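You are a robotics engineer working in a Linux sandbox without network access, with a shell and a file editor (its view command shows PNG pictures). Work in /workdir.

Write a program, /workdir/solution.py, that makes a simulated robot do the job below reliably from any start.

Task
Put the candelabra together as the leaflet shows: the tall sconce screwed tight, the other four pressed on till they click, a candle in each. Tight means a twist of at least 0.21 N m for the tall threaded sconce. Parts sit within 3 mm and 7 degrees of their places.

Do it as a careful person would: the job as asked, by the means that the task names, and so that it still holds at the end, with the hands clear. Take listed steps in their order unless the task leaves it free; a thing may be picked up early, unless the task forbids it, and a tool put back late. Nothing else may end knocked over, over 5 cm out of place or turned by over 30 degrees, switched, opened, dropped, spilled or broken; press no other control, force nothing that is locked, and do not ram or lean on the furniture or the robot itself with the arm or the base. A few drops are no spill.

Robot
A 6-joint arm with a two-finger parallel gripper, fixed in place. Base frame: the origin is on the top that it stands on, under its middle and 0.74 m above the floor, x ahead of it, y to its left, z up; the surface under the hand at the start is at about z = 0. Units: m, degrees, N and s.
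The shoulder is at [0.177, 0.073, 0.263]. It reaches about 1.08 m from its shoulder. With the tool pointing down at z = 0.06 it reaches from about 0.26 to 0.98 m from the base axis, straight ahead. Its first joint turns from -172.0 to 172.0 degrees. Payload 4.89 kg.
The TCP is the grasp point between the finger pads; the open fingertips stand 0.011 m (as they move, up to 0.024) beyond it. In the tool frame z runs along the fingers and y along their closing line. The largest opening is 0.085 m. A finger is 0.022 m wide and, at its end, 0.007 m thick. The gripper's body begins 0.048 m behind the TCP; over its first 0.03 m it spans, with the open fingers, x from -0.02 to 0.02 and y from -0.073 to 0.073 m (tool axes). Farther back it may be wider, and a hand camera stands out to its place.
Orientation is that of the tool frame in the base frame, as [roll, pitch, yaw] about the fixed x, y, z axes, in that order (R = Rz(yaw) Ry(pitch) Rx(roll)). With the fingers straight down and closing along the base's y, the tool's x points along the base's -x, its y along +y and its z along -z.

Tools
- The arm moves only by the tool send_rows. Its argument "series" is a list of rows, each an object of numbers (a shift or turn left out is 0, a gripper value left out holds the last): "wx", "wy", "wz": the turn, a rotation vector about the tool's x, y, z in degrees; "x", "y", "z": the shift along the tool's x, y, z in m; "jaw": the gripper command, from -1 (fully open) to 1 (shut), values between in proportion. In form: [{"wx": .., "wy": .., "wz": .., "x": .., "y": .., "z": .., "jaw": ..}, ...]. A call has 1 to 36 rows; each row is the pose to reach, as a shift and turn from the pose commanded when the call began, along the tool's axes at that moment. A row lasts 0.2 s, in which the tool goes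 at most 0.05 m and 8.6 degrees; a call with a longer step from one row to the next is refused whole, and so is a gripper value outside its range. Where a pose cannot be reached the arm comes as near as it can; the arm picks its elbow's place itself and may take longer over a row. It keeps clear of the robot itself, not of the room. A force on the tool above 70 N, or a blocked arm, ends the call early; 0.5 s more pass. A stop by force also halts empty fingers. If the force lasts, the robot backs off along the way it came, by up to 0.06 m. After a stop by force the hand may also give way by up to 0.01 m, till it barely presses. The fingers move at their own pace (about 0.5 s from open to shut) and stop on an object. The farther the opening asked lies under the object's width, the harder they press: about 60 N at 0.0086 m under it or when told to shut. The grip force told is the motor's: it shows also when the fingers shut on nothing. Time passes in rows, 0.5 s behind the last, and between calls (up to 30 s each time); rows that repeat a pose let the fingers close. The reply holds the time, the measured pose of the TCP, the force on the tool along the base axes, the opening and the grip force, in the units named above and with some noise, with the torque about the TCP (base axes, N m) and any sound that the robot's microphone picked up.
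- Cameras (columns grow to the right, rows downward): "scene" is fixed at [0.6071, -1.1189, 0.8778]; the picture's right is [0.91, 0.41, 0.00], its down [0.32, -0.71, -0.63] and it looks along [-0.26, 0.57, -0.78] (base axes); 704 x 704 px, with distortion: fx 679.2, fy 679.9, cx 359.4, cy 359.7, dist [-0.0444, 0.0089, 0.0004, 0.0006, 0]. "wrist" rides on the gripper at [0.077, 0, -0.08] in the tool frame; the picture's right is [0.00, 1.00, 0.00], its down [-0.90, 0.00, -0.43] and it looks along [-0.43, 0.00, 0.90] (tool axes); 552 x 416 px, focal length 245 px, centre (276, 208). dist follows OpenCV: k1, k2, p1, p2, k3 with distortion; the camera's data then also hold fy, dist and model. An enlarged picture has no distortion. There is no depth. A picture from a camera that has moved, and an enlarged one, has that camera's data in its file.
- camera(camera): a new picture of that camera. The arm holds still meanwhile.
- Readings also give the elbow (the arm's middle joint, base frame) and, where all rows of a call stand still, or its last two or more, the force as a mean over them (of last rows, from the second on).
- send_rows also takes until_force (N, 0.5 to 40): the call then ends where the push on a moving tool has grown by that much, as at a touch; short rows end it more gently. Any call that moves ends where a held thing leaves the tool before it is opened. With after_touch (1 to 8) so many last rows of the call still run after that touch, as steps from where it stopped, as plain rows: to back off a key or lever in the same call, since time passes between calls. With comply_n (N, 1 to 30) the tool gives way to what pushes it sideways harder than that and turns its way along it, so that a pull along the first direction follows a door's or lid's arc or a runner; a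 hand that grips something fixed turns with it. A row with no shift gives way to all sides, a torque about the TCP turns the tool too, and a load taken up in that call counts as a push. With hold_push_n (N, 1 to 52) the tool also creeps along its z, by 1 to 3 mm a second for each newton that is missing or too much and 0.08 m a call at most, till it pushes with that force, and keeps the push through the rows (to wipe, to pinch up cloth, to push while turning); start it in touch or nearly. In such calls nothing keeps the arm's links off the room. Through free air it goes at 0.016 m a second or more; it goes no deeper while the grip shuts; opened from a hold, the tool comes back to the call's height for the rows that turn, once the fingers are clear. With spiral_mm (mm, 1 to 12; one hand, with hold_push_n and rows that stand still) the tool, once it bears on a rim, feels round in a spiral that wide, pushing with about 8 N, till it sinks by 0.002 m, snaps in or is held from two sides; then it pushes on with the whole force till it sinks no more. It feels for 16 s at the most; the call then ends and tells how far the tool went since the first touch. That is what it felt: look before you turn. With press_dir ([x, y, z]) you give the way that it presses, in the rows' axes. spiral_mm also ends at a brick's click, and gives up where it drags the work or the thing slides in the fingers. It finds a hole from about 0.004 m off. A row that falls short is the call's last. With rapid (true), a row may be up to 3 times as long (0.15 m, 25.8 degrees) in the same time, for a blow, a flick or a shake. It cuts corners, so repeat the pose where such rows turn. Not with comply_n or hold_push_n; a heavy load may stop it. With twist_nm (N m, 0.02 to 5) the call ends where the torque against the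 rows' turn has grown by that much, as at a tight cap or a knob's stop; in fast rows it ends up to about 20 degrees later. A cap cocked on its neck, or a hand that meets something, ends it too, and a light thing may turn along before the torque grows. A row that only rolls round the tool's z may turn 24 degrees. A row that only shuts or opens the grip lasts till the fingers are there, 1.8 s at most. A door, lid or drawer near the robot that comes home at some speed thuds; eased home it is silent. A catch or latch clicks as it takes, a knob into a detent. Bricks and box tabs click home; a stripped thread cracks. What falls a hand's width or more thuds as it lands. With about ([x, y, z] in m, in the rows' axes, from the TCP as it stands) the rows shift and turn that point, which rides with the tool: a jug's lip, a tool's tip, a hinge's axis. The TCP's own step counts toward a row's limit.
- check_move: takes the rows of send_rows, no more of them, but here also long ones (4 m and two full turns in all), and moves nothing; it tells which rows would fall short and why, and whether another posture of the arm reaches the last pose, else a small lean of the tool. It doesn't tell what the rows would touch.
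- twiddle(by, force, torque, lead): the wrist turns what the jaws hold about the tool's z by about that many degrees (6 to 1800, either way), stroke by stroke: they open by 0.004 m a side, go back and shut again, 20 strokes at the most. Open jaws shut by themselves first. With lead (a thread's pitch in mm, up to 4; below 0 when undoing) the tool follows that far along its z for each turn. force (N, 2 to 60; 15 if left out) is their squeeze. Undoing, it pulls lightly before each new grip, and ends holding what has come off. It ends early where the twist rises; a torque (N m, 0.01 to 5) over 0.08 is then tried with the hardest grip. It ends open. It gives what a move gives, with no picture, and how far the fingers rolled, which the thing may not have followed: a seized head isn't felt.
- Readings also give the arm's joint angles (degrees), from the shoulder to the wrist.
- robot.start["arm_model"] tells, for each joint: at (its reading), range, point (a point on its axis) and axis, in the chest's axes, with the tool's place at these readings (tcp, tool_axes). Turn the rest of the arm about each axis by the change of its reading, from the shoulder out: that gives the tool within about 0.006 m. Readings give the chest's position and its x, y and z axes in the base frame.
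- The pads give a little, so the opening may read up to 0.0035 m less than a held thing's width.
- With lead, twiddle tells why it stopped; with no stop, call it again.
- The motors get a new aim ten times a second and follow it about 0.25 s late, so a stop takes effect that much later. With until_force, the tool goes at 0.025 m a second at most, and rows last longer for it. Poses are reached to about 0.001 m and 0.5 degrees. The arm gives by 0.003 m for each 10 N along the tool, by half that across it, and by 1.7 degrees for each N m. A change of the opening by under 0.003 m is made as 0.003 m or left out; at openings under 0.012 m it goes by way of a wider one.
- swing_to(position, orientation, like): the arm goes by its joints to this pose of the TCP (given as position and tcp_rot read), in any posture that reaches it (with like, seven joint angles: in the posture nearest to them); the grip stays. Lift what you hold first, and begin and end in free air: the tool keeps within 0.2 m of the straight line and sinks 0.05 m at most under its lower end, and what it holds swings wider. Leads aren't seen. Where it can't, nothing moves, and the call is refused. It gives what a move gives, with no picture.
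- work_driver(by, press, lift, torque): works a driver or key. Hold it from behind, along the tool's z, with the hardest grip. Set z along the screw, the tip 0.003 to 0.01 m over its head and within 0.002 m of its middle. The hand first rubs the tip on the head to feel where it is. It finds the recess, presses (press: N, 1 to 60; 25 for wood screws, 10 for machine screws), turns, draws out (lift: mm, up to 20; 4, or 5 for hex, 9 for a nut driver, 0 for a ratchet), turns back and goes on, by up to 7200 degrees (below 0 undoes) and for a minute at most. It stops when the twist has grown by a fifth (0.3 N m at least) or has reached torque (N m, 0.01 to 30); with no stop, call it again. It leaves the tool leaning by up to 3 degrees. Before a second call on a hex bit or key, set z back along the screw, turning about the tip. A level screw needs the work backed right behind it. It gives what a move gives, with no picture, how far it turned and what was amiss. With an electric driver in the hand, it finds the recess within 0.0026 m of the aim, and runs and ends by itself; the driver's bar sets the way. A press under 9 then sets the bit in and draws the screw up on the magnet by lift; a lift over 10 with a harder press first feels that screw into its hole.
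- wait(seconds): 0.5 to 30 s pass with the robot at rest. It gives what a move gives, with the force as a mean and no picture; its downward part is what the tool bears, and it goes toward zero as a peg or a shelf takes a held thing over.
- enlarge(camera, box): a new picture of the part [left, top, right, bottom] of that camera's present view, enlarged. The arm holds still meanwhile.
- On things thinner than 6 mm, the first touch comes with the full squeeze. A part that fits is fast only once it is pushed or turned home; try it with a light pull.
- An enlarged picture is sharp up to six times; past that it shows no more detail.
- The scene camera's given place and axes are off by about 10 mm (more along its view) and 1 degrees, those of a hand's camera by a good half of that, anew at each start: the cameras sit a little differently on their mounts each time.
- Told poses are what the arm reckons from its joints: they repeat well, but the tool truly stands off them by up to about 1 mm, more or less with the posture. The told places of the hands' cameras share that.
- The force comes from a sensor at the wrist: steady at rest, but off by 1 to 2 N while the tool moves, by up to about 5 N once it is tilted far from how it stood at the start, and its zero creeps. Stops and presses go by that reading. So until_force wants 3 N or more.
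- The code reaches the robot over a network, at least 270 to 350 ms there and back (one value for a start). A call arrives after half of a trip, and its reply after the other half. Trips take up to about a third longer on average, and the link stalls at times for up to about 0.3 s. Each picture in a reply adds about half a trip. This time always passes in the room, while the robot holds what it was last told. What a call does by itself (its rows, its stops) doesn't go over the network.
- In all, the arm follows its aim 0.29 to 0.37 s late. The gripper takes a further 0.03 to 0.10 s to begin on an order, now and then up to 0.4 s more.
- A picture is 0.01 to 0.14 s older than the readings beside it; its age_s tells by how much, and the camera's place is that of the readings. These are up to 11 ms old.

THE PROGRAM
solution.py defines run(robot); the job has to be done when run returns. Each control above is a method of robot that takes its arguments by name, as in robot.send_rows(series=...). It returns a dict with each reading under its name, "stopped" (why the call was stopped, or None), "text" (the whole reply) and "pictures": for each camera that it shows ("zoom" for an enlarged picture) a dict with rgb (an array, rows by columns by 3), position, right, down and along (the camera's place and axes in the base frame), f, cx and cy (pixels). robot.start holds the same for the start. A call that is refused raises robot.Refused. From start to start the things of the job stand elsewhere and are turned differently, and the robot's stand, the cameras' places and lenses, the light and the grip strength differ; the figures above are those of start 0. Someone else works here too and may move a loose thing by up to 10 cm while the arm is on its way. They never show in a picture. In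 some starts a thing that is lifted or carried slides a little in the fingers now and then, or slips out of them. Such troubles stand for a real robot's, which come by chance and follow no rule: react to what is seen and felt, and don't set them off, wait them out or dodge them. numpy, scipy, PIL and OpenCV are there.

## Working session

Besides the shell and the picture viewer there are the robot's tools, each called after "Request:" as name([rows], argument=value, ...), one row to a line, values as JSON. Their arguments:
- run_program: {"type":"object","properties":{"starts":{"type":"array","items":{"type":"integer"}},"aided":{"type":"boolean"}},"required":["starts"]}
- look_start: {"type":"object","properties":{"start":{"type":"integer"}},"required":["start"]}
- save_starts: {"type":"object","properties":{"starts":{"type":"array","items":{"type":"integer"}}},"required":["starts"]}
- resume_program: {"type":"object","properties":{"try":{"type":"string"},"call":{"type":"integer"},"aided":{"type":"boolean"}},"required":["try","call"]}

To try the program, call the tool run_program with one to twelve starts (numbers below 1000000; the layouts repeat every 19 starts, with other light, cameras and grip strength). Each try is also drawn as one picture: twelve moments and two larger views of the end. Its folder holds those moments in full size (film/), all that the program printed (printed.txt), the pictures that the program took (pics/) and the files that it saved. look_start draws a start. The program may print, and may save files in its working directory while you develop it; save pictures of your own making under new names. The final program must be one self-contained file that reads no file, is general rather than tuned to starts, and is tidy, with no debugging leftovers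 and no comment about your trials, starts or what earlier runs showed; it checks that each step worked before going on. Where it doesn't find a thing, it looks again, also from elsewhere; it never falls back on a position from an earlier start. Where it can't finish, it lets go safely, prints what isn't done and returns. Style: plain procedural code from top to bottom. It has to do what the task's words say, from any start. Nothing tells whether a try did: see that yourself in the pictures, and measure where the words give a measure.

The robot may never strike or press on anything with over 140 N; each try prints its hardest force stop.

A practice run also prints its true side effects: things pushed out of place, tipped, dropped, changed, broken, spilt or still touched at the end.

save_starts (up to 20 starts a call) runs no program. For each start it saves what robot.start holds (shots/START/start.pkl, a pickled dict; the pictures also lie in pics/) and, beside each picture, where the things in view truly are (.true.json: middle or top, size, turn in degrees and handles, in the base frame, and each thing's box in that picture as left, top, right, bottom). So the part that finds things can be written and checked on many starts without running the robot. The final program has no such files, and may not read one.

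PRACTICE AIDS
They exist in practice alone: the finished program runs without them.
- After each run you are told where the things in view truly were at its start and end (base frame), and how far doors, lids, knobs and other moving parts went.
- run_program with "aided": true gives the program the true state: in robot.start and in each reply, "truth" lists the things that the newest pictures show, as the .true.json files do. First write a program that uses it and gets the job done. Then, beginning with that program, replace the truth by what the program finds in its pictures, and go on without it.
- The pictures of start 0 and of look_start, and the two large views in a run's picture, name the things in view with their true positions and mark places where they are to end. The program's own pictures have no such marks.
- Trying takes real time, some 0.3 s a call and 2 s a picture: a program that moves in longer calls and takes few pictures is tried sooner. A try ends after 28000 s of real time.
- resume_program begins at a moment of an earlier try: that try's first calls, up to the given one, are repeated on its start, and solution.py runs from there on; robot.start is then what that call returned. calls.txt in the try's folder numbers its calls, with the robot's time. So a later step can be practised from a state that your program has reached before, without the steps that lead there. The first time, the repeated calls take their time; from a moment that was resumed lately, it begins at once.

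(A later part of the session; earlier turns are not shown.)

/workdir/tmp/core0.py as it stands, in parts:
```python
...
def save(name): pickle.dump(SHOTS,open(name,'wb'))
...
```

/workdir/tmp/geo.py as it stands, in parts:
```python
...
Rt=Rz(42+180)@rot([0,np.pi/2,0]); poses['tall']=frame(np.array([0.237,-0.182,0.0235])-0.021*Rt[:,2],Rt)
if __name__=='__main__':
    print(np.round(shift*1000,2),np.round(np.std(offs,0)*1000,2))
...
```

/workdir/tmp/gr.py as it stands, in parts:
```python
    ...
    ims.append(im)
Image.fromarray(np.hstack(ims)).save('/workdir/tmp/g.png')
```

Request:
run_program(starts=[0,1,2,3,4,5,6,7,8], aided=true)

```text
start 0: the program ran to its end; ended at 136 s after 63 calls; force stops 0; side effects: none; picture: runs/020_start0/film.png
truly, at the start (base frame, m): iron candelabra foot middle [0.365, -0.601, 0.069], turned 89.0 degrees; long cross arm middle [0.186, -0.827, 0.018], turned 105.0 degrees; short red candle middle [0.38, -0.335, 0.068], turned 90.0 degrees; short red candle middle [0.38, -0.275, 0.068], turned 90.0 degrees; short cross arm middle [0.22, -0.315, 0.018], turned 90.0 degrees; short red candle middle [0.38, -0.215, 0.068], turned 90.0 degrees; short red candle middle [0.315, -0.305, 0.068], turned 90.0 degrees; oak spacer bead middle [0.3, -0.75, 0.025], turned 90.0 degrees; short red candle middle [0.315, -0.245, 0.068], turned 90.0 degrees; drip sconce middle [0.305, -0.835, 0.026], turned 90.0 degrees; drip sconce middle [0.412, -0.857, 0.026], turned 12.0 degrees; drip sconce middle [0.38, -0.795, 0.026], turned 90.0 degrees; drip sconce middle [0.53, -0.757, 0.017], turned 161.0 degrees; tall threaded sconce middle [0.482, -0.486, 0.015], turned 151.0 degrees; blue felt board middle [0.295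, -0.55, 0.018], turned 90.0 degrees
truly, at the end (base frame, m): iron candelabra foot middle [0.365, -0.601, 0.069], turned 89.0 degrees; long cross arm middle [0.186, -0.827, 0.018], turned 105.0 degrees; short red candle middle [0.38, -0.335, 0.068], turned 90.0 degrees; short red candle middle [0.38, -0.275, 0.068], turned 90.0 degrees; short cross arm middle [0.22, -0.315, 0.018], turned 90.0 degrees; short red candle middle [0.315, -0.305, 0.068], turned 90.0 degrees; oak spacer bead middle [0.3, -0.75, 0.025], turned 90.0 degrees; short red candle middle [0.315, -0.245, 0.068], turned 90.0 degrees; drip sconce middle [0.305, -0.835, 0.026], turned 90.0 degrees; drip sconce middle [0.412, -0.857, 0.026], turned 12.0 degrees; drip sconce middle [0.38, -0.795, 0.026], turned 90.0 degrees; drip sconce middle [0.53, -0.757, 0.017], turned 161.0 degrees; tall threaded sconce middle [0.482, -0.486, 0.015], turned 151.0 degrees; blue felt board middle [0.295, -0.55, 0.018], turned 90.0 degrees
15 5 90.0

start 1: the program ran to its end; ended at 21 s after 3 calls; force stops 0; side effects: none; picture: runs/020_start1/film.png
truly, at the start (base frame, m): iron candelabra foot middle [0.433, -0.553, 0.068], turned 102.0 degrees; long cross arm middle [0.196, -0.853, 0.018], turned -108.0 degrees; short red candle middle [0.38, -0.335, 0.068], turned 90.0 degrees; short red candle middle [0.38, -0.275, 0.068], turned 90.0 degrees; short cross arm middle [0.2, -0.303, 0.018], turned -4.0 degrees; short red candle middle [0.38, -0.215, 0.068], turned 90.0 degrees; short red candle middle [0.315, -0.305, 0.068], turned 90.0 degrees; oak spacer bead middle [0.3, -0.75, 0.025], turned 90.0 degrees; short red candle middle [0.315, -0.245, 0.068], turned 90.0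 degrees; drip sconce middle [0.309, -0.893, 0.026], turned 24.0 degrees; drip sconce middle [0.531, -0.773, 0.017], turned -59.0 degrees; drip sconce middle [0.443, -0.781, 0.017], turned 7.0 degrees; drip sconce middle [0.373, -0.743, 0.026], turned 124.0 degrees; tall threaded sconce middle [0.283, -0.657, 0.024], turned 109.0 degrees; candelabra leaflet middle [0.023, -0.619, 0.133], turned 88.0 degrees; blue felt board middle [0.295, -0.55, 0.018], turned 90.0 degrees
truly, at the end (base frame, m): iron candelabra foot middle [0.433, -0.553, 0.068], turned 102.0 degrees; long cross arm middle [0.196, -0.853, 0.018], turned -108.0 degrees; short red candle middle [0.38, -0.335, 0.068], turned 90.0 degrees; short red candle middle [0.38, -0.275, 0.068], turned 90.0 degrees; short cross arm middle [0.2, -0.303, 0.018], turned -4.0 degrees; short red candle middle [0.38, -0.215, 0.068], turned 90.0 degrees; short red candle middle [0.315, -0.305, 0.068], turned 90.0 degrees; oak spacer bead middle [0.3, -0.75, 0.025], turned 90.0 degrees; short red candle middle [0.315, -0.245, 0.068], turned 90.0 degrees; drip sconce middle [0.309, -0.893, 0.026], turned 24.0 degrees; drip sconce middle [0.531, -0.773, 0.017], turned -59.0 degrees; drip sconce middle [0.443, -0.781, 0.017], turned 7.0 degrees; drip sconce middle [0.373, -0.743, 0.026], turned 124.0 degrees; tall threaded sconce middle [0.283, -0.657, 0.024], turned 109.0 degrees; candelabra leaflet middle [0.023, -0.619, 0.133], turned 88.0 degrees
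16 5 90.0
no view over
no view cal
no view cal
no view cal
no view cal
no view cal
no view cal
no view cal
no view cal
no view tile
no view tile
no view tile
no view tile
no view tile
no view tile
no view long arm
no view long arm
no view candle
no view candle
no view short arm
no view short arm
no view bead
no view bead
no view drip sconce
no view drip sconce
no view drip sconce
no view drip sconce
no view tall sconce
no view tall sconce

start 2: the program ran to its end; ended at 142 s after 64 calls; force stops 0; side effects: none; picture: runs/020_start2/film.png
truly, at the start (base frame, m): iron candelabra foot middle [0.615, 0.163, 0.069], turned 45.0 degrees; long cross arm middle [0.36, 0.088, 0.018], turned -131.0 degrees; short red candle middle [0.81, 0.272, 0.068], turned 45.0 degrees; short red candle middle [0.852, 0.315, 0.068], turned 45.0 degrees; short cross arm middle [0.711, 0.4, 0.018], turned 45.0 degrees; short red candle middle [0.894, 0.357, 0.068], turned 45.0 degrees; short red candle middle [0.785, 0.339, 0.068], turned 45.0 degrees; oak spacer bead middle [0.515, 0.081, 0.025], turned -66.0 degrees; short red candle middle [0.827, 0.382, 0.068], turned 45.0 degrees; drip sconce middle [0.437, 0.006, 0.026], turned 41.0 degrees; drip sconce middle [0.45, -0.132, 0.026], turned 150.0 degrees; drip sconce middle [0.533, -0.085, 0.017], turned 130.0 degrees; drip sconce middle [0.541, 0.004, 0.026], turned 45.0 degrees; tall threaded sconce middle [0.813, 0.093, 0.015], turned 135.0 degrees; blue felt board middle [0.598, 0.18, 0.018], turned 45.0 degrees
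truly, at the end (base frame, m): iron candelabra foot middle [0.615, 0.163, 0.069], turned 45.0 degrees; long cross arm middle [0.36, 0.088, 0.018], turned -131.0 degrees; short red candle middle [0.81, 0.272, 0.068], turned 45.0 degrees; short red candle middle [0.852, 0.315, 0.068], turned 45.0 degrees; short cross arm middle [0.711, 0.4, 0.018], turned 45.0 degrees; short red candle middle [0.894, 0.357, 0.068], turned 45.0 degrees; short red candle middle [0.785, 0.339, 0.068], turned 45.0 degrees; oak spacer bead middle [0.515, 0.081, 0.025], turned -66.0 degrees; short red candle middle [0.827, 0.382, 0.068], turned 45.0 degrees; drip sconce middle [0.437, 0.006, 0.026], turned 41.0 degrees; tall threaded sconce middle [0.813, 0.093, 0.015], turned 135.0 degrees; blue felt board middle [0.598, 0.18, 0.018], turned 45.0 degrees
15 5 45.0

start 3: the program ran to its end; ended at 152 s after 68 calls; force stops 0; side effects: none; picture: runs/020_start3/film.png
truly, at the start (base frame, m): iron candelabra foot middle [0.422, -0.492, 0.065], turned -15.0 degrees; long cross arm middle [0.151, -0.809, 0.018], turned 91.0 degrees; short red candle middle [0.325, -0.349, 0.068], turned 90.0 degrees; short red candle middle [0.325, -0.289, 0.068], turned 90.0 degrees; short cross arm middle [0.165, -0.329, 0.018], turned 90.0 degrees; short red candle middle [0.325, -0.229, 0.068], turned 90.0 degrees; short red candle middle [0.26, -0.319, 0.068], turned 90.0 degrees; oak spacer bead middle [0.269, -0.579, 0.025], turned -109.0 degrees; short red candle middle [0.26, -0.259, 0.068], turned 90.0 degrees; drip sconce middle [0.252, -0.849, 0.026], turned 90.0 degrees; drip sconce middle [0.327, -0.889, 0.026], turned 90.0 degrees; drip sconce middle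 [0.461, -0.776, 0.017], turned 149.0 degrees; drip sconce middle [0.336, -0.687, 0.026], turned 14.0 degrees; tall threaded sconce middle [0.424, -0.372, 0.015], turned 168.0 degrees
truly, at the end (base frame, m): iron candelabra foot middle [0.422, -0.492, 0.065], turned -15.0 degrees; long cross arm middle [0.151, -0.809, 0.018], turned 91.0 degrees; short red candle middle [0.325, -0.349, 0.068], turned 90.0 degrees; short red candle middle [0.325, -0.289, 0.068], turned 90.0 degrees; short cross arm middle [0.165, -0.329, 0.018], turned 90.0 degrees; short red candle middle [0.325, -0.229, 0.068], turned 90.0 degrees; short red candle middle [0.26, -0.319, 0.068], turned 90.0 degrees; oak spacer bead middle [0.269, -0.579, 0.025], turned -109.0 degrees; short red candle middle [0.26, -0.259, 0.068], turned 90.0 degrees; drip sconce middle [0.252, -0.849, 0.026], turned 90.0 degrees; drip sconce middle [0.327, -0.889, 0.026], turned 90.0 degrees; drip sconce middle [0.461, -0.776, 0.017], turned 149.0 degrees; drip sconce middle [0.336, -0.687, 0.026], turned 14.0 degrees; tall threaded sconce middle [0.424, -0.372, 0.015], turned 168.0 degrees; blue felt board middle [0.241, -0.564, 0.018], turned 90.0 degrees
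14 5 90.0

start 4: the program ran to its end; ended at 135 s after 61 calls; force stops 0; side effects: none; picture: runs/020_start4/film.png
truly, at the start (base frame, m): iron candelabra foot middle [0.306, -0.462, 0.069], turned -99.0 degrees; long cross arm middle [0.215, -0.72, 0.018], turned 90.0 degrees; short red candle middle [0.38, -0.285, 0.068], turned 90.0 degrees; short red candle middle [0.38, -0.225, 0.068], turned 90.0 degrees; short cross arm middle [0.22, -0.265, 0.018], turned 90.0 degrees; short red candle middle [0.38, -0.165, 0.068], turned 90.0 degrees; short red candle middle [0.315, -0.255, 0.068], turned 90.0 degrees; oak spacer bead middle [0.502, -0.715, 0.016], turned 154.0 degrees; short red candle middle [0.315, -0.195, 0.068], turned 90.0 degrees; drip sconce middle [0.301, -0.816, 0.026], turned 99.0 degrees; drip sconce middle [0.401, -0.826, 0.026], turned -140.0 degrees; drip sconce middle [0.38, -0.745, 0.026], turned 90.0 degrees; drip sconce middle [0.363, -0.595, 0.026], turned -59.0 degrees; tall threaded sconce middle [0.474, -0.379, 0.015], turned 8.0 degrees; blue felt board middle [0.295, -0.5, 0.018], turned 90.0 degrees
truly, at the end (base frame, m): iron candelabra foot middle [0.306, -0.462, 0.069], turned -99.0 degrees; long cross arm middle [0.215, -0.72, 0.018], turned 90.0 degrees; short red candle middle [0.38, -0.285, 0.068], turned 90.0 degrees; short red candle middle [0.38, -0.225, 0.068], turned 90.0 degrees; short cross arm middle [0.22, -0.265, 0.018], turned 90.0 degrees; short red candle middle [0.38, -0.165, 0.068], turned 90.0 degrees; short red candle middle [0.315, -0.255, 0.068], turned 90.0 degrees; oak spacer bead middle [0.502, -0.715, 0.016], turned 154.0 degrees; short red candle middle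 [0.315, -0.195, 0.068], turned 90.0 degrees; drip sconce middle [0.301, -0.816, 0.026], turned 99.0 degrees; drip sconce middle [0.401, -0.826, 0.026], turned -140.0 degrees; drip sconce middle [0.38, -0.745, 0.026], turned 90.0 degrees; drip sconce middle [0.363, -0.595, 0.026], turned -59.0 degrees; tall threaded sconce middle [0.474, -0.379, 0.015], turned 8.0 degrees; blue felt board middle [0.295, -0.5, 0.018], turned 90.0 degrees
15 5 90.0

start 5: the program ran to its end; ended at 172 s after 68 calls; force stops 0; side effects: none; picture: runs/020_start5/film.png
truly, at the start (base frame, m): iron candelabra foot middle [0.248, -0.582, 0.069], turned -18.0 degrees; long cross arm middle [0.087, -0.78, 0.018], turned 106.0 degrees; short red candle middle [0.28, -0.335, 0.068], turned 90.0 degrees; short red candle middle [0.28, -0.275, 0.068], turned 90.0 degrees; short cross arm middle [0.12, -0.315, 0.018], turned 90.0 degrees; short red candle middle [0.28, -0.215, 0.068], turned 90.0 degrees; short red candle middle [0.215, -0.305, 0.068], turned 90.0 degrees; oak spacer bead middle [0.2, -0.75, 0.025], turned 90.0 degrees; short red candle middle [0.215, -0.245, 0.068], turned 90.0 degrees; drip sconce middle [0.204, -0.858, 0.026], turned 161.0 degrees; drip sconce middle [0.369, -0.875, 0.017], turned 1.0 degrees; drip sconce middle [0.278, -0.811, 0.026], turned 90.0 degrees; drip sconce middle [0.289, -0.731, 0.026], turned 117.0 degrees; tall threaded sconce middle [0.34, -0.388, 0.018], turned -2.0 degrees; blue felt board middle [0.195, -0.55, 0.018], turned 90.0 degrees
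truly, at the end (base frame, m): iron candelabra foot middle [0.248, -0.582, 0.069], turned -18.0 degrees; long cross arm middle [0.087, -0.78, 0.018], turned 106.0 degrees; short red candle middle [0.28, -0.335, 0.068], turned 90.0 degrees; short red candle middle [0.28, -0.275, 0.068], turned 90.0 degrees; short cross arm middle [0.12, -0.315, 0.018], turned 90.0 degrees; short red candle middle [0.215, -0.305, 0.068], turned 90.0 degrees; oak spacer bead middle [0.2, -0.75, 0.025], turned 90.0 degrees; short red candle middle [0.215, -0.245, 0.068], turned 90.0 degrees; drip sconce middle [0.204, -0.858, 0.026], turned 161.0 degrees; drip sconce middle [0.369, -0.875, 0.017], turned 1.0 degrees; drip sconce middle [0.278, -0.811, 0.026], turned 90.0 degrees; drip sconce middle [0.289, -0.731, 0.026], turned 117.0 degrees; tall threaded sconce middle [0.34, -0.388, 0.018], turned -2.0 degrees; blue felt board middle [0.195, -0.55, 0.018], turned 90.0 degrees; candelabra leaflet middle [-0.085, -0.483, 0.133], turned 92.0 degrees
15 5 90.0

start 6: the program ran to its end; ended at 130 s after 64 calls; force stops 0; side effects: none; picture: runs/020_start6/film.png
truly, at the start (base frame, m): iron candelabra foot middle [0.376, -0.522, 0.069], turned -71.0 degrees; long cross arm middle [0.215, -0.77, 0.018], turned 90.0 degrees; short red candle middle [0.38, -0.335, 0.068], turned 90.0 degrees; short red candle middle [0.38, -0.275, 0.068], turned 90.0 degrees; short cross arm middle [0.22, -0.315, 0.018], turned 90.0 degrees; short red candle middle [0.38, -0.215, 0.068], turned 90.0 degrees; short red candle middle [0.315, -0.305, 0.068], turned 90.0 degrees; oak spacer bead middle [0.3, -0.75, 0.025], turned 90.0 degrees; short red candle middle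 [0.315, -0.245, 0.068], turned 90.0 degrees; drip sconce middle [0.32, -0.88, 0.026], turned -129.0 degrees; drip sconce middle [0.488, -0.883, 0.017], turned 38.0 degrees; drip sconce middle [0.38, -0.795, 0.026], turned 90.0 degrees; drip sconce middle [0.431, -0.667, 0.017], turned 151.0 degrees; tall threaded sconce middle [0.231, -0.182, 0.024], turned 83.0 degrees; blue felt board middle [0.295, -0.55, 0.018], turned 90.0 degrees
truly, at the end (base frame, m): iron candelabra foot middle [0.376, -0.522, 0.069], turned -71.0 degrees; long cross arm middle [0.215, -0.77, 0.018], turned 90.0 degrees; short red candle middle [0.38, -0.335, 0.068], turned 90.0 degrees; short red candle middle [0.38, -0.275, 0.068], turned 90.0 degrees; short cross arm middle [0.22, -0.315, 0.018], turned 90.0 degrees; short red candle middle [0.38, -0.215, 0.068], turned 90.0 degrees; short red candle middle [0.315, -0.305, 0.068], turned 90.0 degrees; oak spacer bead middle [0.3, -0.75, 0.025], turned 90.0 degrees; short red candle middle [0.315, -0.245, 0.068], turned 90.0 degrees; drip sconce middle [0.32, -0.88, 0.026], turned -129.0 degrees; drip sconce middle [0.488, -0.883, 0.017], turned 38.0 degrees; drip sconce middle [0.38, -0.795, 0.026], turned 90.0 degrees; drip sconce middle [0.431, -0.667, 0.017], turned 151.0 degrees; tall threaded sconce middle [0.231, -0.182, 0.024], turned 83.0 degrees; blue felt board middle [0.295, -0.55, 0.018], turned 90.0 degrees; candelabra leaflet middle [0.037, -0.507, 0.133], turned 95.0 degrees
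15 5 90.0

start 7: the program ran to its end; ended at 18 s after 3 calls; force stops 0; side effects: none; picture: runs/020_start7/film.png
truly, at the start (base frame, m): iron candelabra foot middle [0.412, -0.564, 0.069], turned -160.0 degrees; long cross arm middle [0.2, -0.842, 0.018], turned 93.0 degrees; short red candle middle [0.379, -0.352, 0.068], turned 90.0 degrees; short red candle middle [0.379, -0.292, 0.068], turned 90.0 degrees; short cross arm middle [0.219, -0.349, 0.018], turned 87.0 degrees; short red candle middle [0.378, -0.232, 0.068], turned 90.0 degrees; short red candle middle [0.314, -0.323, 0.068], turned 90.0 degrees; oak spacer bead middle [0.32, -0.709, 0.025], turned -144.0 degrees; short red candle middle [0.313, -0.263, 0.068], turned 90.0 degrees; drip sconce middle [0.308, -0.853, 0.026], turned 90.0 degrees; drip sconce middle [0.384, -0.892, 0.026], turned 90.0 degrees; drip sconce middle [0.414, -0.807, 0.026], turned -96.0 degrees; drip sconce middle [0.412, -0.71, 0.026], turned 10.0 degrees; tall threaded sconce middle [0.282, -0.512, 0.024], turned 135.0 degrees; candelabra leaflet middle [0.039, -0.612, 0.133], turned 86.0 degrees
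truly, at the end (base frame, m): iron candelabra foot middle [0.412, -0.564, 0.069], turned -160.0 degrees; long cross arm middle [0.2, -0.842, 0.018], turned 93.0 degrees; short red candle middle [0.379, -0.352, 0.068], turned 90.0 degrees; short red candle middle [0.379, -0.292, 0.068], turned 90.0 degrees; short cross arm middle [0.219, -0.349, 0.018], turned 87.0 degrees; short red candle middle [0.378, -0.232, 0.068], turned 90.0 degrees; short red candle middle [0.314, -0.323, 0.068], turned 90.0 degrees; oak spacer bead middle [0.32, -0.709, 0.025], turned -144.0 degrees; short red candle middle [0.313, -0.263, 0.068], turned 90.0 degrees; drip sconce middle [0.308, -0.853, 0.026], turned 90.0 degrees; drip sconce middle [0.384, -0.892, 0.026], turned 90.0 degrees; drip sconce middle [0.414, -0.807, 0.026], turned -96.0 degrees; drip sconce middle [0.412, -0.71, 0.026], turned 10.0 degrees; tall threaded sconce middle [0.282, -0.512, 0.024], turned 135.0 degrees; candelabra leaflet middle [0.039, -0.612, 0.133], turned 86.0 degrees
15 5 90.0
no view over
no view cal
no view cal
no view cal
no view cal
no view cal
no view cal
no view cal
no view cal
no view tile
no view tile
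no view tile
no view tile
no view tile
no view tile
no view long arm
no view long arm
no view candle
no view candle
no view short arm
no view short arm
no view bead
no view bead
no view drip sconce
no view drip sconce
no view drip sconce
no view drip sconce
no view tall sconce
no view tall sconce

start 8: the program ran to its end; ended at 149 s after 67 calls; force stops 0; side effects: none; picture: runs/020_start8/film.png
truly, at the start (base frame, m): iron candelabra foot middle [0.313, -0.535, 0.069], turned 7.0 degrees; long cross arm middle [0.191, -0.782, 0.018], turned -102.0 degrees; short red candle middle [0.38, -0.335, 0.068], turned 90.0 degrees; short red candle middle [0.38, -0.275, 0.068], turned 90.0 degrees; short cross arm middle [0.22, -0.315, 0.018], turned 90.0 degrees; short red candle middle [0.38, -0.215, 0.068], turned 90.0 degrees; short red candle middle [0.315, -0.305, 0.068], turned 90.0 degrees; oak spacer bead middle [0.312, -0.693, 0.025], turned -58.0 degrees; short red candle middle [0.315, -0.245, 0.068], turned 90.0 degrees; drip sconce middle [0.31, -0.872, 0.026], turned 114.0 degrees; drip sconce middle [0.311, -0.794, 0.026], turned -142.0 degrees; drip sconce middle [0.562, -0.805, 0.017], turned -48.0 degrees; drip sconce middle [0.389, -0.678, 0.026], turned 90.0 degrees; tall threaded sconce middle [0.411, -0.378, 0.024], turned 172.0 degrees; candelabra leaflet middle [0.02, -0.603, 0.133], turned 91.0 degrees; blue felt board middle [0.295, -0.55, 0.018], turned 90.0 degrees
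truly, at the end (base frame, m): iron candelabra foot middle [0.313, -0.535, 0.069], turned 7.0 degrees; long cross arm middle [0.191, -0.782, 0.018], turned -102.0 degrees; short red candle middle [0.38, -0.335, 0.068], turned 90.0 degrees; short red candle middle [0.38, -0.275, 0.068], turned 90.0 degrees; short cross arm middle [0.22, -0.315, 0.018], turned 90.0 degrees; short red candle middle [0.38, -0.215, 0.068], turned 90.0 degrees; short red candle middle [0.315, -0.305, 0.068], turned 90.0 degrees; oak spacer bead middle [0.312, -0.693, 0.025], turned -58.0 degrees; short red candle middle [0.315, -0.245, 0.068], turned 90.0 degrees; drip sconce middle [0.31, -0.872, 0.026], turned 114.0 degrees; drip sconce middle [0.311, -0.794, 0.026], turned -142.0 degrees; drip sconce middle [0.562, -0.805, 0.017], turned -48.0 degrees; drip sconce middle [0.389, -0.678, 0.026], turned 90.0 degrees; tall threaded sconce middle [0.411, -0.378, 0.024], turned 172.0 degrees; blue felt board middle [0.295, -0.55, 0.018], turned 90.0 degrees
16 5 90.0
```

```bash
cd /workdir; cat > tmp/show.py <<'E'
import sys,pickle,numpy as np,cv2
from PIL import Image
def sheet(ims,cols,w,out,labels=None):
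    rs=[cv2.resize(i,(w,int(round(i.shape[0]*w/i.shape[1]))),interpolation=cv2.INTER_AREA) for i in ims]; h=max(i.shape[0] for i in rs)
    o=np.zeros((h*((len(rs)+cols-1)//cols),w*cols,3),np.uint8)
    for k,i in enumerate(rs):
        i=np.ascontiguousarray(i)
        if labels: cv2.putText(i,str(labels[k]),(3,13),0,0.45,(255,255,0),1,cv2.LINE_AA)
        o[k//cols*h:k//cols*h+i.shape[0],k%cols*w:(k%cols+1)*w]=i
    Image.fromarray(o).save(out)
if __name__=='__main__':
    d=pickle.load(open(sys.argv[1],'rb')); sheet([v['rgb'] for v in d['views']],6,320,'tmp/g.png',[v['tag'] for v in d['views']])
E
python3 tmp/show.py runs/019_start13/data.pkl
```

```text
(no output)
```

View /workdir/tmp/g.png

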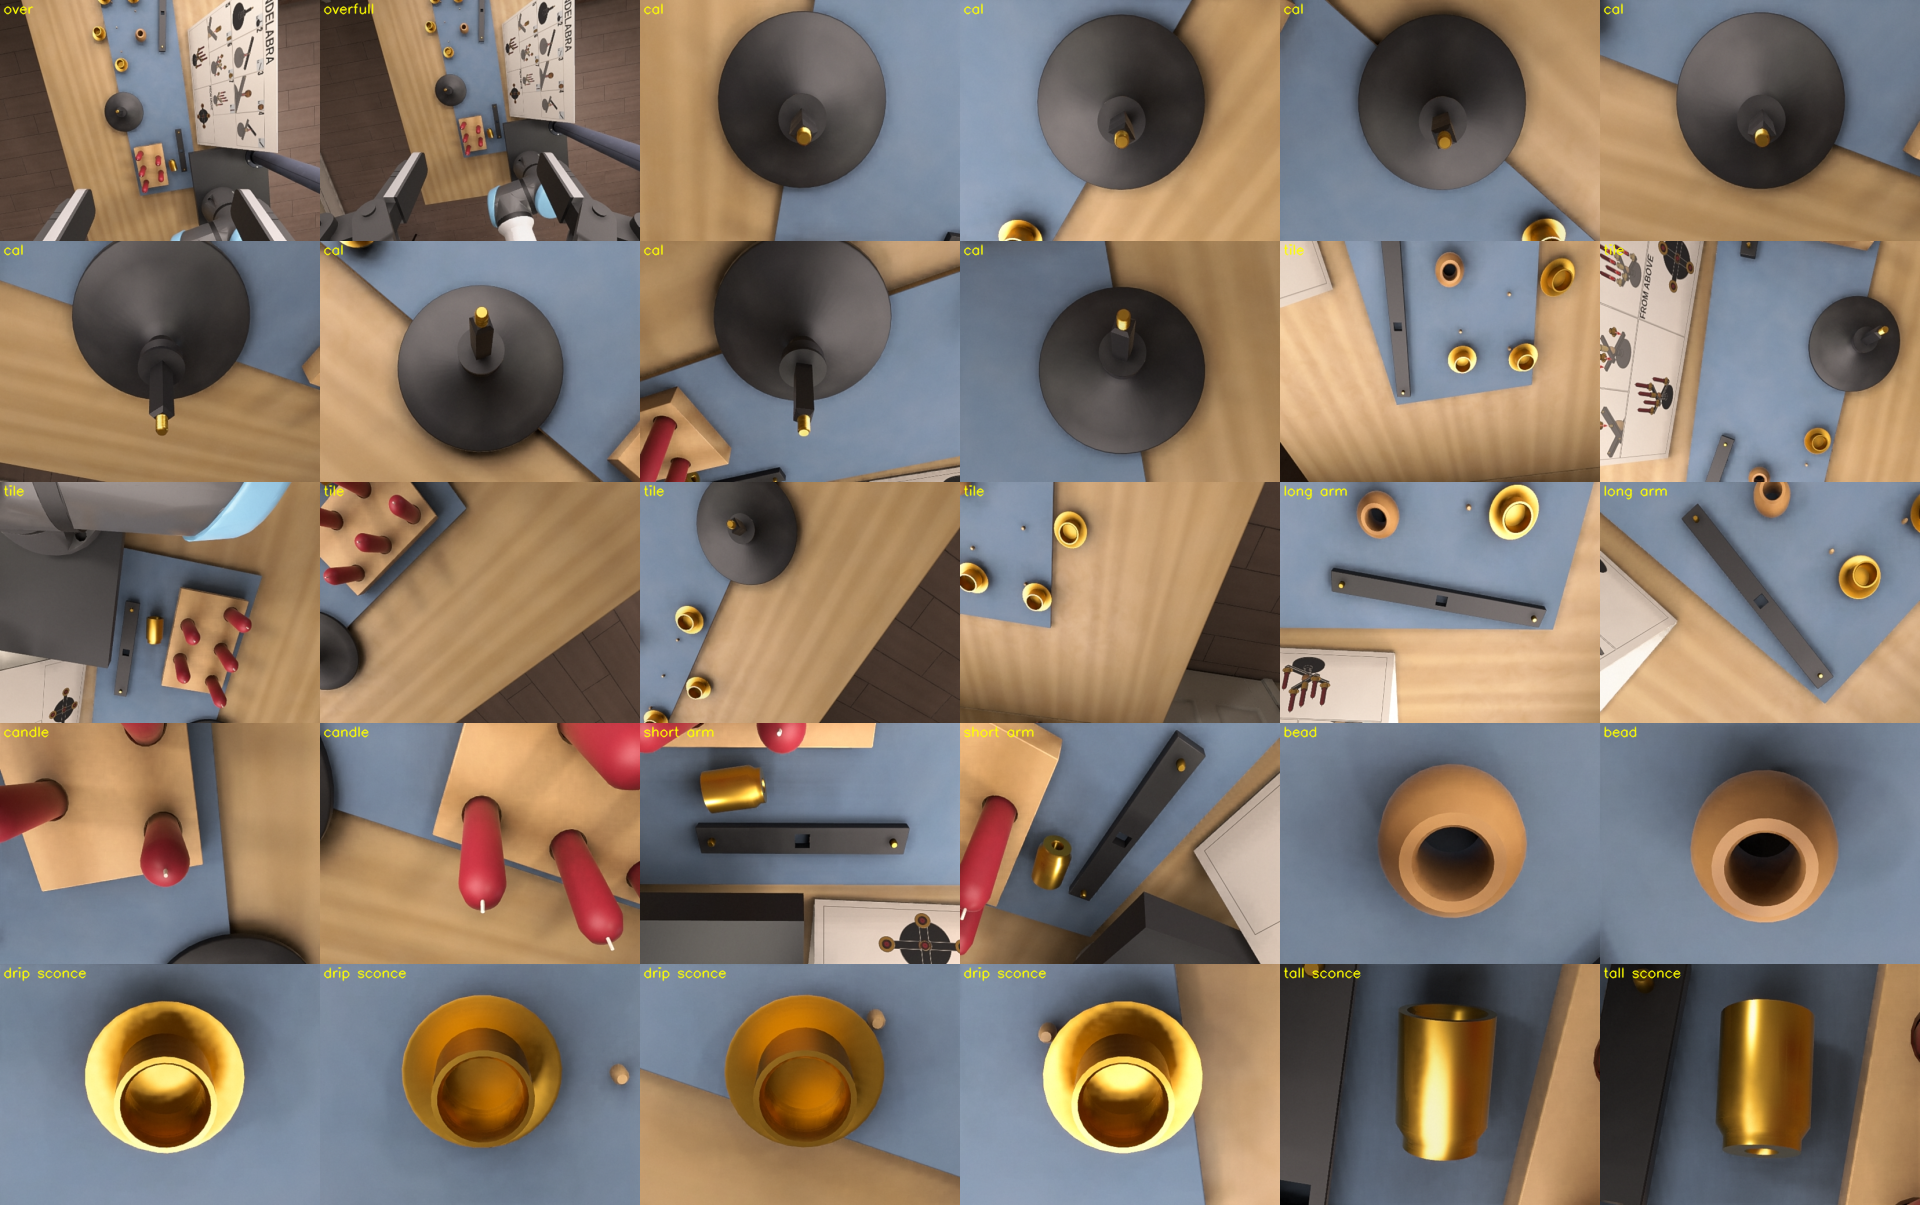

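```bash
cd /workdir && ls -la . src tmp && cat src/a_geometry.py
```

```text
.:
total 60
drwxr-xr-x  8 agent agent  4096 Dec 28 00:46 .
drwxr-xr-x 22 root  root   4096 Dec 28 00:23 ..
drwxr-xr-x  2 agent agent  4096 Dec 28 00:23 pics
drwxr-xr-x 30 agent agent  4096 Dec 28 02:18 runs
drwxr-xr-x 21 agent agent  4096 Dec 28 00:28 shots
-rw-r--r--  1 agent agent 26075 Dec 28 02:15 solution.py
drwxr-xr-x  2 agent agent  4096 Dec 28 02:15 src
drwxr-xr-x  3 agent agent  4096 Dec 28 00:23 start0
drwxr-xr-x  2 agent agent  4096 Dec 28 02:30 tmp

src:
total 36
drwxr-xr-x 2 agent agent  4096 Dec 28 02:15 .
drwxr-xr-x 8 agent agent  4096 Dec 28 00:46 ..
-rw-r--r-- 1 agent agent  8595 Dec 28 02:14 a_geometry.py
-rw-r--r-- 1 agent agent 10897 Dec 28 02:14 b_arm.py
-rw-r--r-- 1 agent agent  4076 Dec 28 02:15 c_vision.py

tmp:
total 16296
drwxr-xr-x 2 agent agent    4096 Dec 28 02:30 .
drwxr-xr-x 8 agent agent    4096 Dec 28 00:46 ..
-rw-r--r-- 1 agent agent    4892 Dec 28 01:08 core0.py
-rw-r--r-- 1 agent agent    1296 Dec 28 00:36 e1.py
-rw-r--r-- 1 agent agent    2241 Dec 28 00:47 e2.py
-rw-r--r-- 1 agent agent    1021 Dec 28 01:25 e2h.py
-rw-r--r-- 1 agent agent    1665 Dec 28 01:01 e3.py
-rw-r--r-- 1 agent agent    1175 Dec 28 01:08 e4.py
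-rw-r--r-- 1 agent agent    1844 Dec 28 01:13 e5.py
-rw-r--r-- 1 agent agent     625 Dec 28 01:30 e6.py
-rw-r--r-- 1 agent agent    1343 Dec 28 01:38 e7.py
-rw-r--r-- 1 agent agent    1668 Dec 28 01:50 e8.py
-rw-r--r-- 1 agent agent    1196 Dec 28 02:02 e9.py
-rw-r--r-- 1 agent agent 2468001 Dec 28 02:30 g.png
-rw-r--r-- 1 agent agent 1474753 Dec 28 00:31 g2.png
-rw-r--r-- 1 agent agent    2923 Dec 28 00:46 geo.py
-rw-r--r-- 1 agent agent    4148 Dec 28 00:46 geo1.pkl
-rw-r--r-- 1 agent agent    4293 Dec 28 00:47 geo2.pkl
-rw-r--r-- 1 agent agent    1921 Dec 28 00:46 geo2.py
-rw-r--r-- 1 agent agent    3191 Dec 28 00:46 geofit.py
-rw-r--r-- 1 agent agent    1096 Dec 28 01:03 gr.py
-rw-r--r-- 1 agent agent     500 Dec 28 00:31 grid.py
-rw-r--r-- 1 agent agent   19492 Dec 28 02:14 lib.py
-rw-r--r-- 1 agent agent 2653766 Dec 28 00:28 m0.png
-rw-r--r-- 1 agent agent 2730746 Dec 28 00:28 m1.png
-rw-r--r-- 1 agent agent 2613159 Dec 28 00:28 m2.png
-rw-r--r-- 1 agent agent 2712247 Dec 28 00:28 m3.png
-rw-r--r-- 1 agent agent 1874738 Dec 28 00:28 m4.png
-rw-r--r-- 1 agent agent     651 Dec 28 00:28 mont.py
-rw-r--r-- 1 agent agent     207 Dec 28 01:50 pr.sh
-rw-r--r-- 1 agent agent     701 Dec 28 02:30 show.py
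-rw-r--r-- 1 agent agent     974 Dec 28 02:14 t1.py
-rw-r--r-- 1 agent agent     911 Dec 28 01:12 tri.py
-rw-r--r-- 1 agent agent    4234 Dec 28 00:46 vis0.py
-rw-r--r-- 1 agent agent    2507 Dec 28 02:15 x_collect.py
"""Put the candelabra together: foot, long arm, bead, short arm, tall sconce, drip sconces, candles.

Parts are found by colour and measured by fitting their shapes to the edges in the wrist camera's
pictures. Every move is checked against a model of what stands on the table. Poses are 4 x 4
matrices in the base frame; a part's z runs up its axis from the middle of its underside.
"""
from types import SimpleNamespace as Record

import cv2
import numpy as np
from scipy.spatial.transform import Rotation

MM = 0.001
UP = np.array([0.0, 0.0, 1.0])


# ---------------------------------------------------------------- poses

def pose(position=(0, 0, 0), rotvec=(0, 0, 0)):
    """A pose, or a stack of poses, from positions and rotation vectors in radians."""
    position, rotvec = np.broadcast_arrays(np.array(position, float), np.array(rotvec, float))
    T = np.zeros(position.shape[:-1] + (4, 4))
    T[..., :3, :3] = Rotation.from_rotvec(rotvec.copy()).as_matrix()
    T[..., :3, 3] = position
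    T[..., 3, 3] = 1
    return T


def shift(x=0.0, y=0.0, z=0.0):
    return pose(np.stack(np.broadcast_arrays(x, y, z), -1))


def turn(axis, degrees):
    return pose(rotvec=np.multiply.outer(np.radians(degrees), np.eye(3)['xyz'.index(axis)]))


def inverse(T):
    return np.linalg.inv(T)


def apply(T, points):
    return points @ np.swapaxes(T[..., :3, :3], -1, -2) + T[..., None, :3, 3]


def rotvec_of(T):
    return Rotation.from_matrix(T[..., :3, :3]).as_rotvec()


def norm(vectors):
    return np.linalg.norm(vectors, axis=-1)


def dot(a, b):
    return np.sum(a * b, -1)


def angle_between(a, b):
    return np.degrees(np.arctan2(norm(np.cross(a, b)), dot(a, b)))


def grid(*ranges):
    """Every combination of the given values, as one flat array per range."""
    return [values.ravel() for values in np.meshgrid(*ranges, indexing='ij')]


# ---------------------------------------------------------------- shapes (sizes in mm)

def lathe(profile, x=0.0, sides=32):
    """Rings of a turned body; the profile (radius, height) runs up its outside."""
    a = np.arange(sides) * 2 * np.pi / sides
    grow = 2 / (1 + np.cos(np.pi / sides))
    return MM * np.array([np.c_[x + grow * r * np.cos(a), grow * r * np.sin(a), np.full(sides, z)]
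                          for r, z in profile])


def prism(profile, x=0.0, y=0.0):
    """Rings of a square-cornered body; the profile is (half length, half width, height)."""
    return MM * np.array([[[x + a, y + b, z], [x - a, y + b, z], [x - a, y - b, z], [x + a, y - b, z]]
                          for a, b, z in profile])


def cuboid(a, b, low, high, x=0.0, y=0.0):
    return prism([(0, 0, low), (a, b, low), (a, b, high), (0, 0, high)], x, y)


def make_mesh(*bodies):
    """Faces of the bodies, and their edges with the two faces that meet there."""
    quads, ends, faces, flat = [], [], [], []
    for rings in bodies:
        after = np.roll(rings, -1, 1)
        q = np.stack([rings[:-1], after[:-1], after[1:], rings[1:]], 2)
        ids = sum(map(len, quads)) + np.arange(q.shape[0] * q.shape[1]).reshape(q.shape[:2])
        quads.append(q.reshape(-1, 4, 3))
        flat.append(np.full(ids.size, 0.99 if rings.shape[1] == 4 else 0.5))
        for axis, corner in ((0, 1), (1, 3)):
            ends.append(q[:, :, [0, corner]].reshape(-1, 2, 3))
            faces.append(np.c_[ids.ravel(), np.roll(ids, 1, axis).ravel()])
    quads, ends, faces, flat = map(np.concatenate, (quads, ends, faces, flat))
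    normals = np.cross(quads[:, 2] - quads[:, 0], quads[:, 3] - quads[:, 1])
    normals /= norm(normals)[:, None] + 1e-15
    real = norm(ends[:, 0] - ends[:, 1]) > 1e-6
    ends, faces = ends[real], faces[real]
    corners = quads[:, 0]
    middle = (corners.min(0) + corners.max(0)) / 2
    return Record(quads=quads, normals=normals, ends=ends, faces=faces, corners=corners, middle=middle,
                  radius=norm(corners - middle).max(),
                  sharp=dot(normals[faces[:, 0]], normals[faces[:, 1]]) < flat[faces[:, 0]])


def rod(radius, low, high, x=0.0, y=0.0):
    """A solid for collision checks: middle, half sizes and the rounding of its upright edges."""
    return MM * np.array([x, y, (low + high) / 2, radius, radius, (high - low) / 2, radius])


def box(a, b, low, high, x=0.0, y=0.0):
    return MM * np.array([x, y, (low + high) / 2, a, b, (high - low) / 2, 0])


def solid_distance(solid, points):
    q = np.abs(points - solid[:3]) - solid[3:6]
    x, y = q[..., 0] + solid[6], q[..., 1] + solid[6]
    side = np.hypot(np.maximum(x, 0), np.maximum(y, 0)) + np.minimum(np.maximum(x, y), 0) - solid[6]
    return np.hypot(np.maximum(side, 0), np.maximum(q[..., 2], 0)) + np.minimum(np.maximum(side, q[..., 2]), 0)


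def solid_points(solid, spacing):
    """Points spread over the surface of a solid."""
    points = np.column_stack(grid(*[np.linspace(-1, 1, int(np.ceil(2 * h / spacing)) + 1) for h in solid[3:6]]))
    points = points[np.abs(points).max(1) == 1]
    if solid[6]:
        points[:, :2] *= (np.abs(points[:, :2]).max(1) / (norm(points[:, :2]) + 1e-9))[:, None]
    return solid[:3] + points * solid[3:6]


def cross_arm(name, half, pin):
    bar = prism([(6.35, 6.35, 0), (half, 12, 0), (half, 12, 10), (6.35, 6.35, 10), (6.35, 6.35, 0)])
    pins = [lathe([(0, 10), (2.8, 10), (2.8, 17), (0, 17)], x, 12) for x in (pin, -pin)]
    return Record(name=name, count=1, colour='iron', mesh=make_mesh(bar, *pins), pin=pin * MM,
                  solids=[box(half, 12, 0, 10), rod(3, 10, 17, pin), rod(3, 10, 17, -pin)],
                  width=24 * MM, band=(0, 10 * MM), rests=(0,), lift=12 * MM)


# For each part: the width and the band of heights where it is gripped, the tilts at which it rests
# on a flat top, and how far it must rise straight up to come free.
FOOT = Record(
    name='foot', count=1, colour='iron', width=12 * MM, band=(60 * MM, 100 * MM), rests=(0,), lift=15 * MM,
    mesh=make_mesh(lathe([(0, 0), (75, 0), (75, 7.6), (45, 11), (22.5, 16.5), (11.3, 27.5), (16.9, 41.7),
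                          (11.6, 49.6), (18, 52.7), (18, 56), (0, 56)], sides=48),
                   prism([(0, 0, 56), (6, 6, 56), (6, 6, 104), (3.5, 3.5, 108), (0, 0, 108)]),
                   lathe([(0, 108), (4, 108), (4, 119), (3, 120), (0, 120)], sides=16)),
    solids=[rod(75, 0, 10), rod(45, 10, 17), rod(19, 17, 56), box(6, 6, 56, 120)])
LONG_ARM = cross_arm('long arm', 122, 110)
SHORT_ARM = cross_arm('short arm', 88, 76)
BEAD = Record(
    name='bead', count=1, colour='oak', width=37.5 * MM, band=(6 * MM, 26 * MM), rests=(0, 90), lift=12 * MM,
    mesh=make_mesh(lathe([(9.9, 0), (13, 0), (17.9, 8), (19.1, 16), (17.9, 24), (13, 32), (9.9, 32), (9.9, 0)])),
    solids=[rod(19.1, 0, 32)])
TALL_SCONCE = Record(
    name='tall sconce', count=1, colour='brass', width=28.2 * MM, band=(14 * MM, 42 * MM), rests=(0, 90, 180),
    lift=12 * MM,
    mesh=make_mesh(lathe([(0, 12), (5, 12), (5, 0), (11.6, 0), (11.6, 4), (14.15, 8), (14.15, 42), (11.5, 42),
                          (11.5, 21), (0, 21)])),
    solids=[rod(14.2, 0, 42)])
DRIP_SCONCE = Record(
    name='drip sconce', count=4, colour='brass', width=27.5 * MM, band=(14 * MM, 33 * MM),
    rests=(0, 47, 115, 180), lift=15 * MM,
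    mesh=make_mesh(lathe([(0, 0), (11, 0), (11, 6.7), (22.8, 12), (22.8, 13), (13.6, 11), (13.6, 33), (11.85, 33),
                          (11.85, 12), (0, 12)])),
    solids=[rod(11, 0, 7), rod(23, 7, 13), rod(13.7, 13, 33)])
CANDLE = Record(
    name='candle', count=5, colour='wax', width=20.8 * MM, band=(66 * MM, 95 * MM), rests=(0, 90), lift=35 * MM,
    mesh=make_mesh(lathe([(0, 0), (10.4, 0), (10.4, 95), (8, 100.5), (3, 104), (0, 104)])),
    solids=[rod(10.4, 0, 110)])
PARTS = (FOOT, LONG_ARM, SHORT_ARM, CANDLE, DRIP_SCONCE, TALL_SCONCE, BEAD)

# The felt board with its candle rack (at its +x end) and pegs, the leaflet, and the robot's own stand.
BOARD = Record(
    name='board', mesh=make_mesh(cuboid(400, 125, 0, 9), cuboid(85, 55, 9, 35, 275, -52.5)),
    solids=[box(400, 125, 0, 9), box(86, 56, 9, 35, 275, -52.5)]
    + [rod(3, 9, 16, x, y) for x, y in ((-285, -10), (-205, -10), (-245, -85), (-325, -85))])
LEAFLET = Record(
    name='leaflet', mesh=make_mesh(prism([(0, 0, 0), (210, 96, 0), (210, 1, 265), (0, 0, 265)])),
    solids=[box(212, 98 - 12 * k, 33.5 * k, 33.5 * (k + 1)) for k in range(8)])
STAND = Record(
    name='stand', mesh=make_mesh(cuboid(150, 160, 68, 102, 5, -59), lathe([(0, 102), (80, 102), (80, 330), (0, 330)], 60)),
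    solids=[box(150, 160, 66, 103, 5, -59), rod(80, 103, 330, 60), rod(50, 103, 1200, -60, -180)])
```

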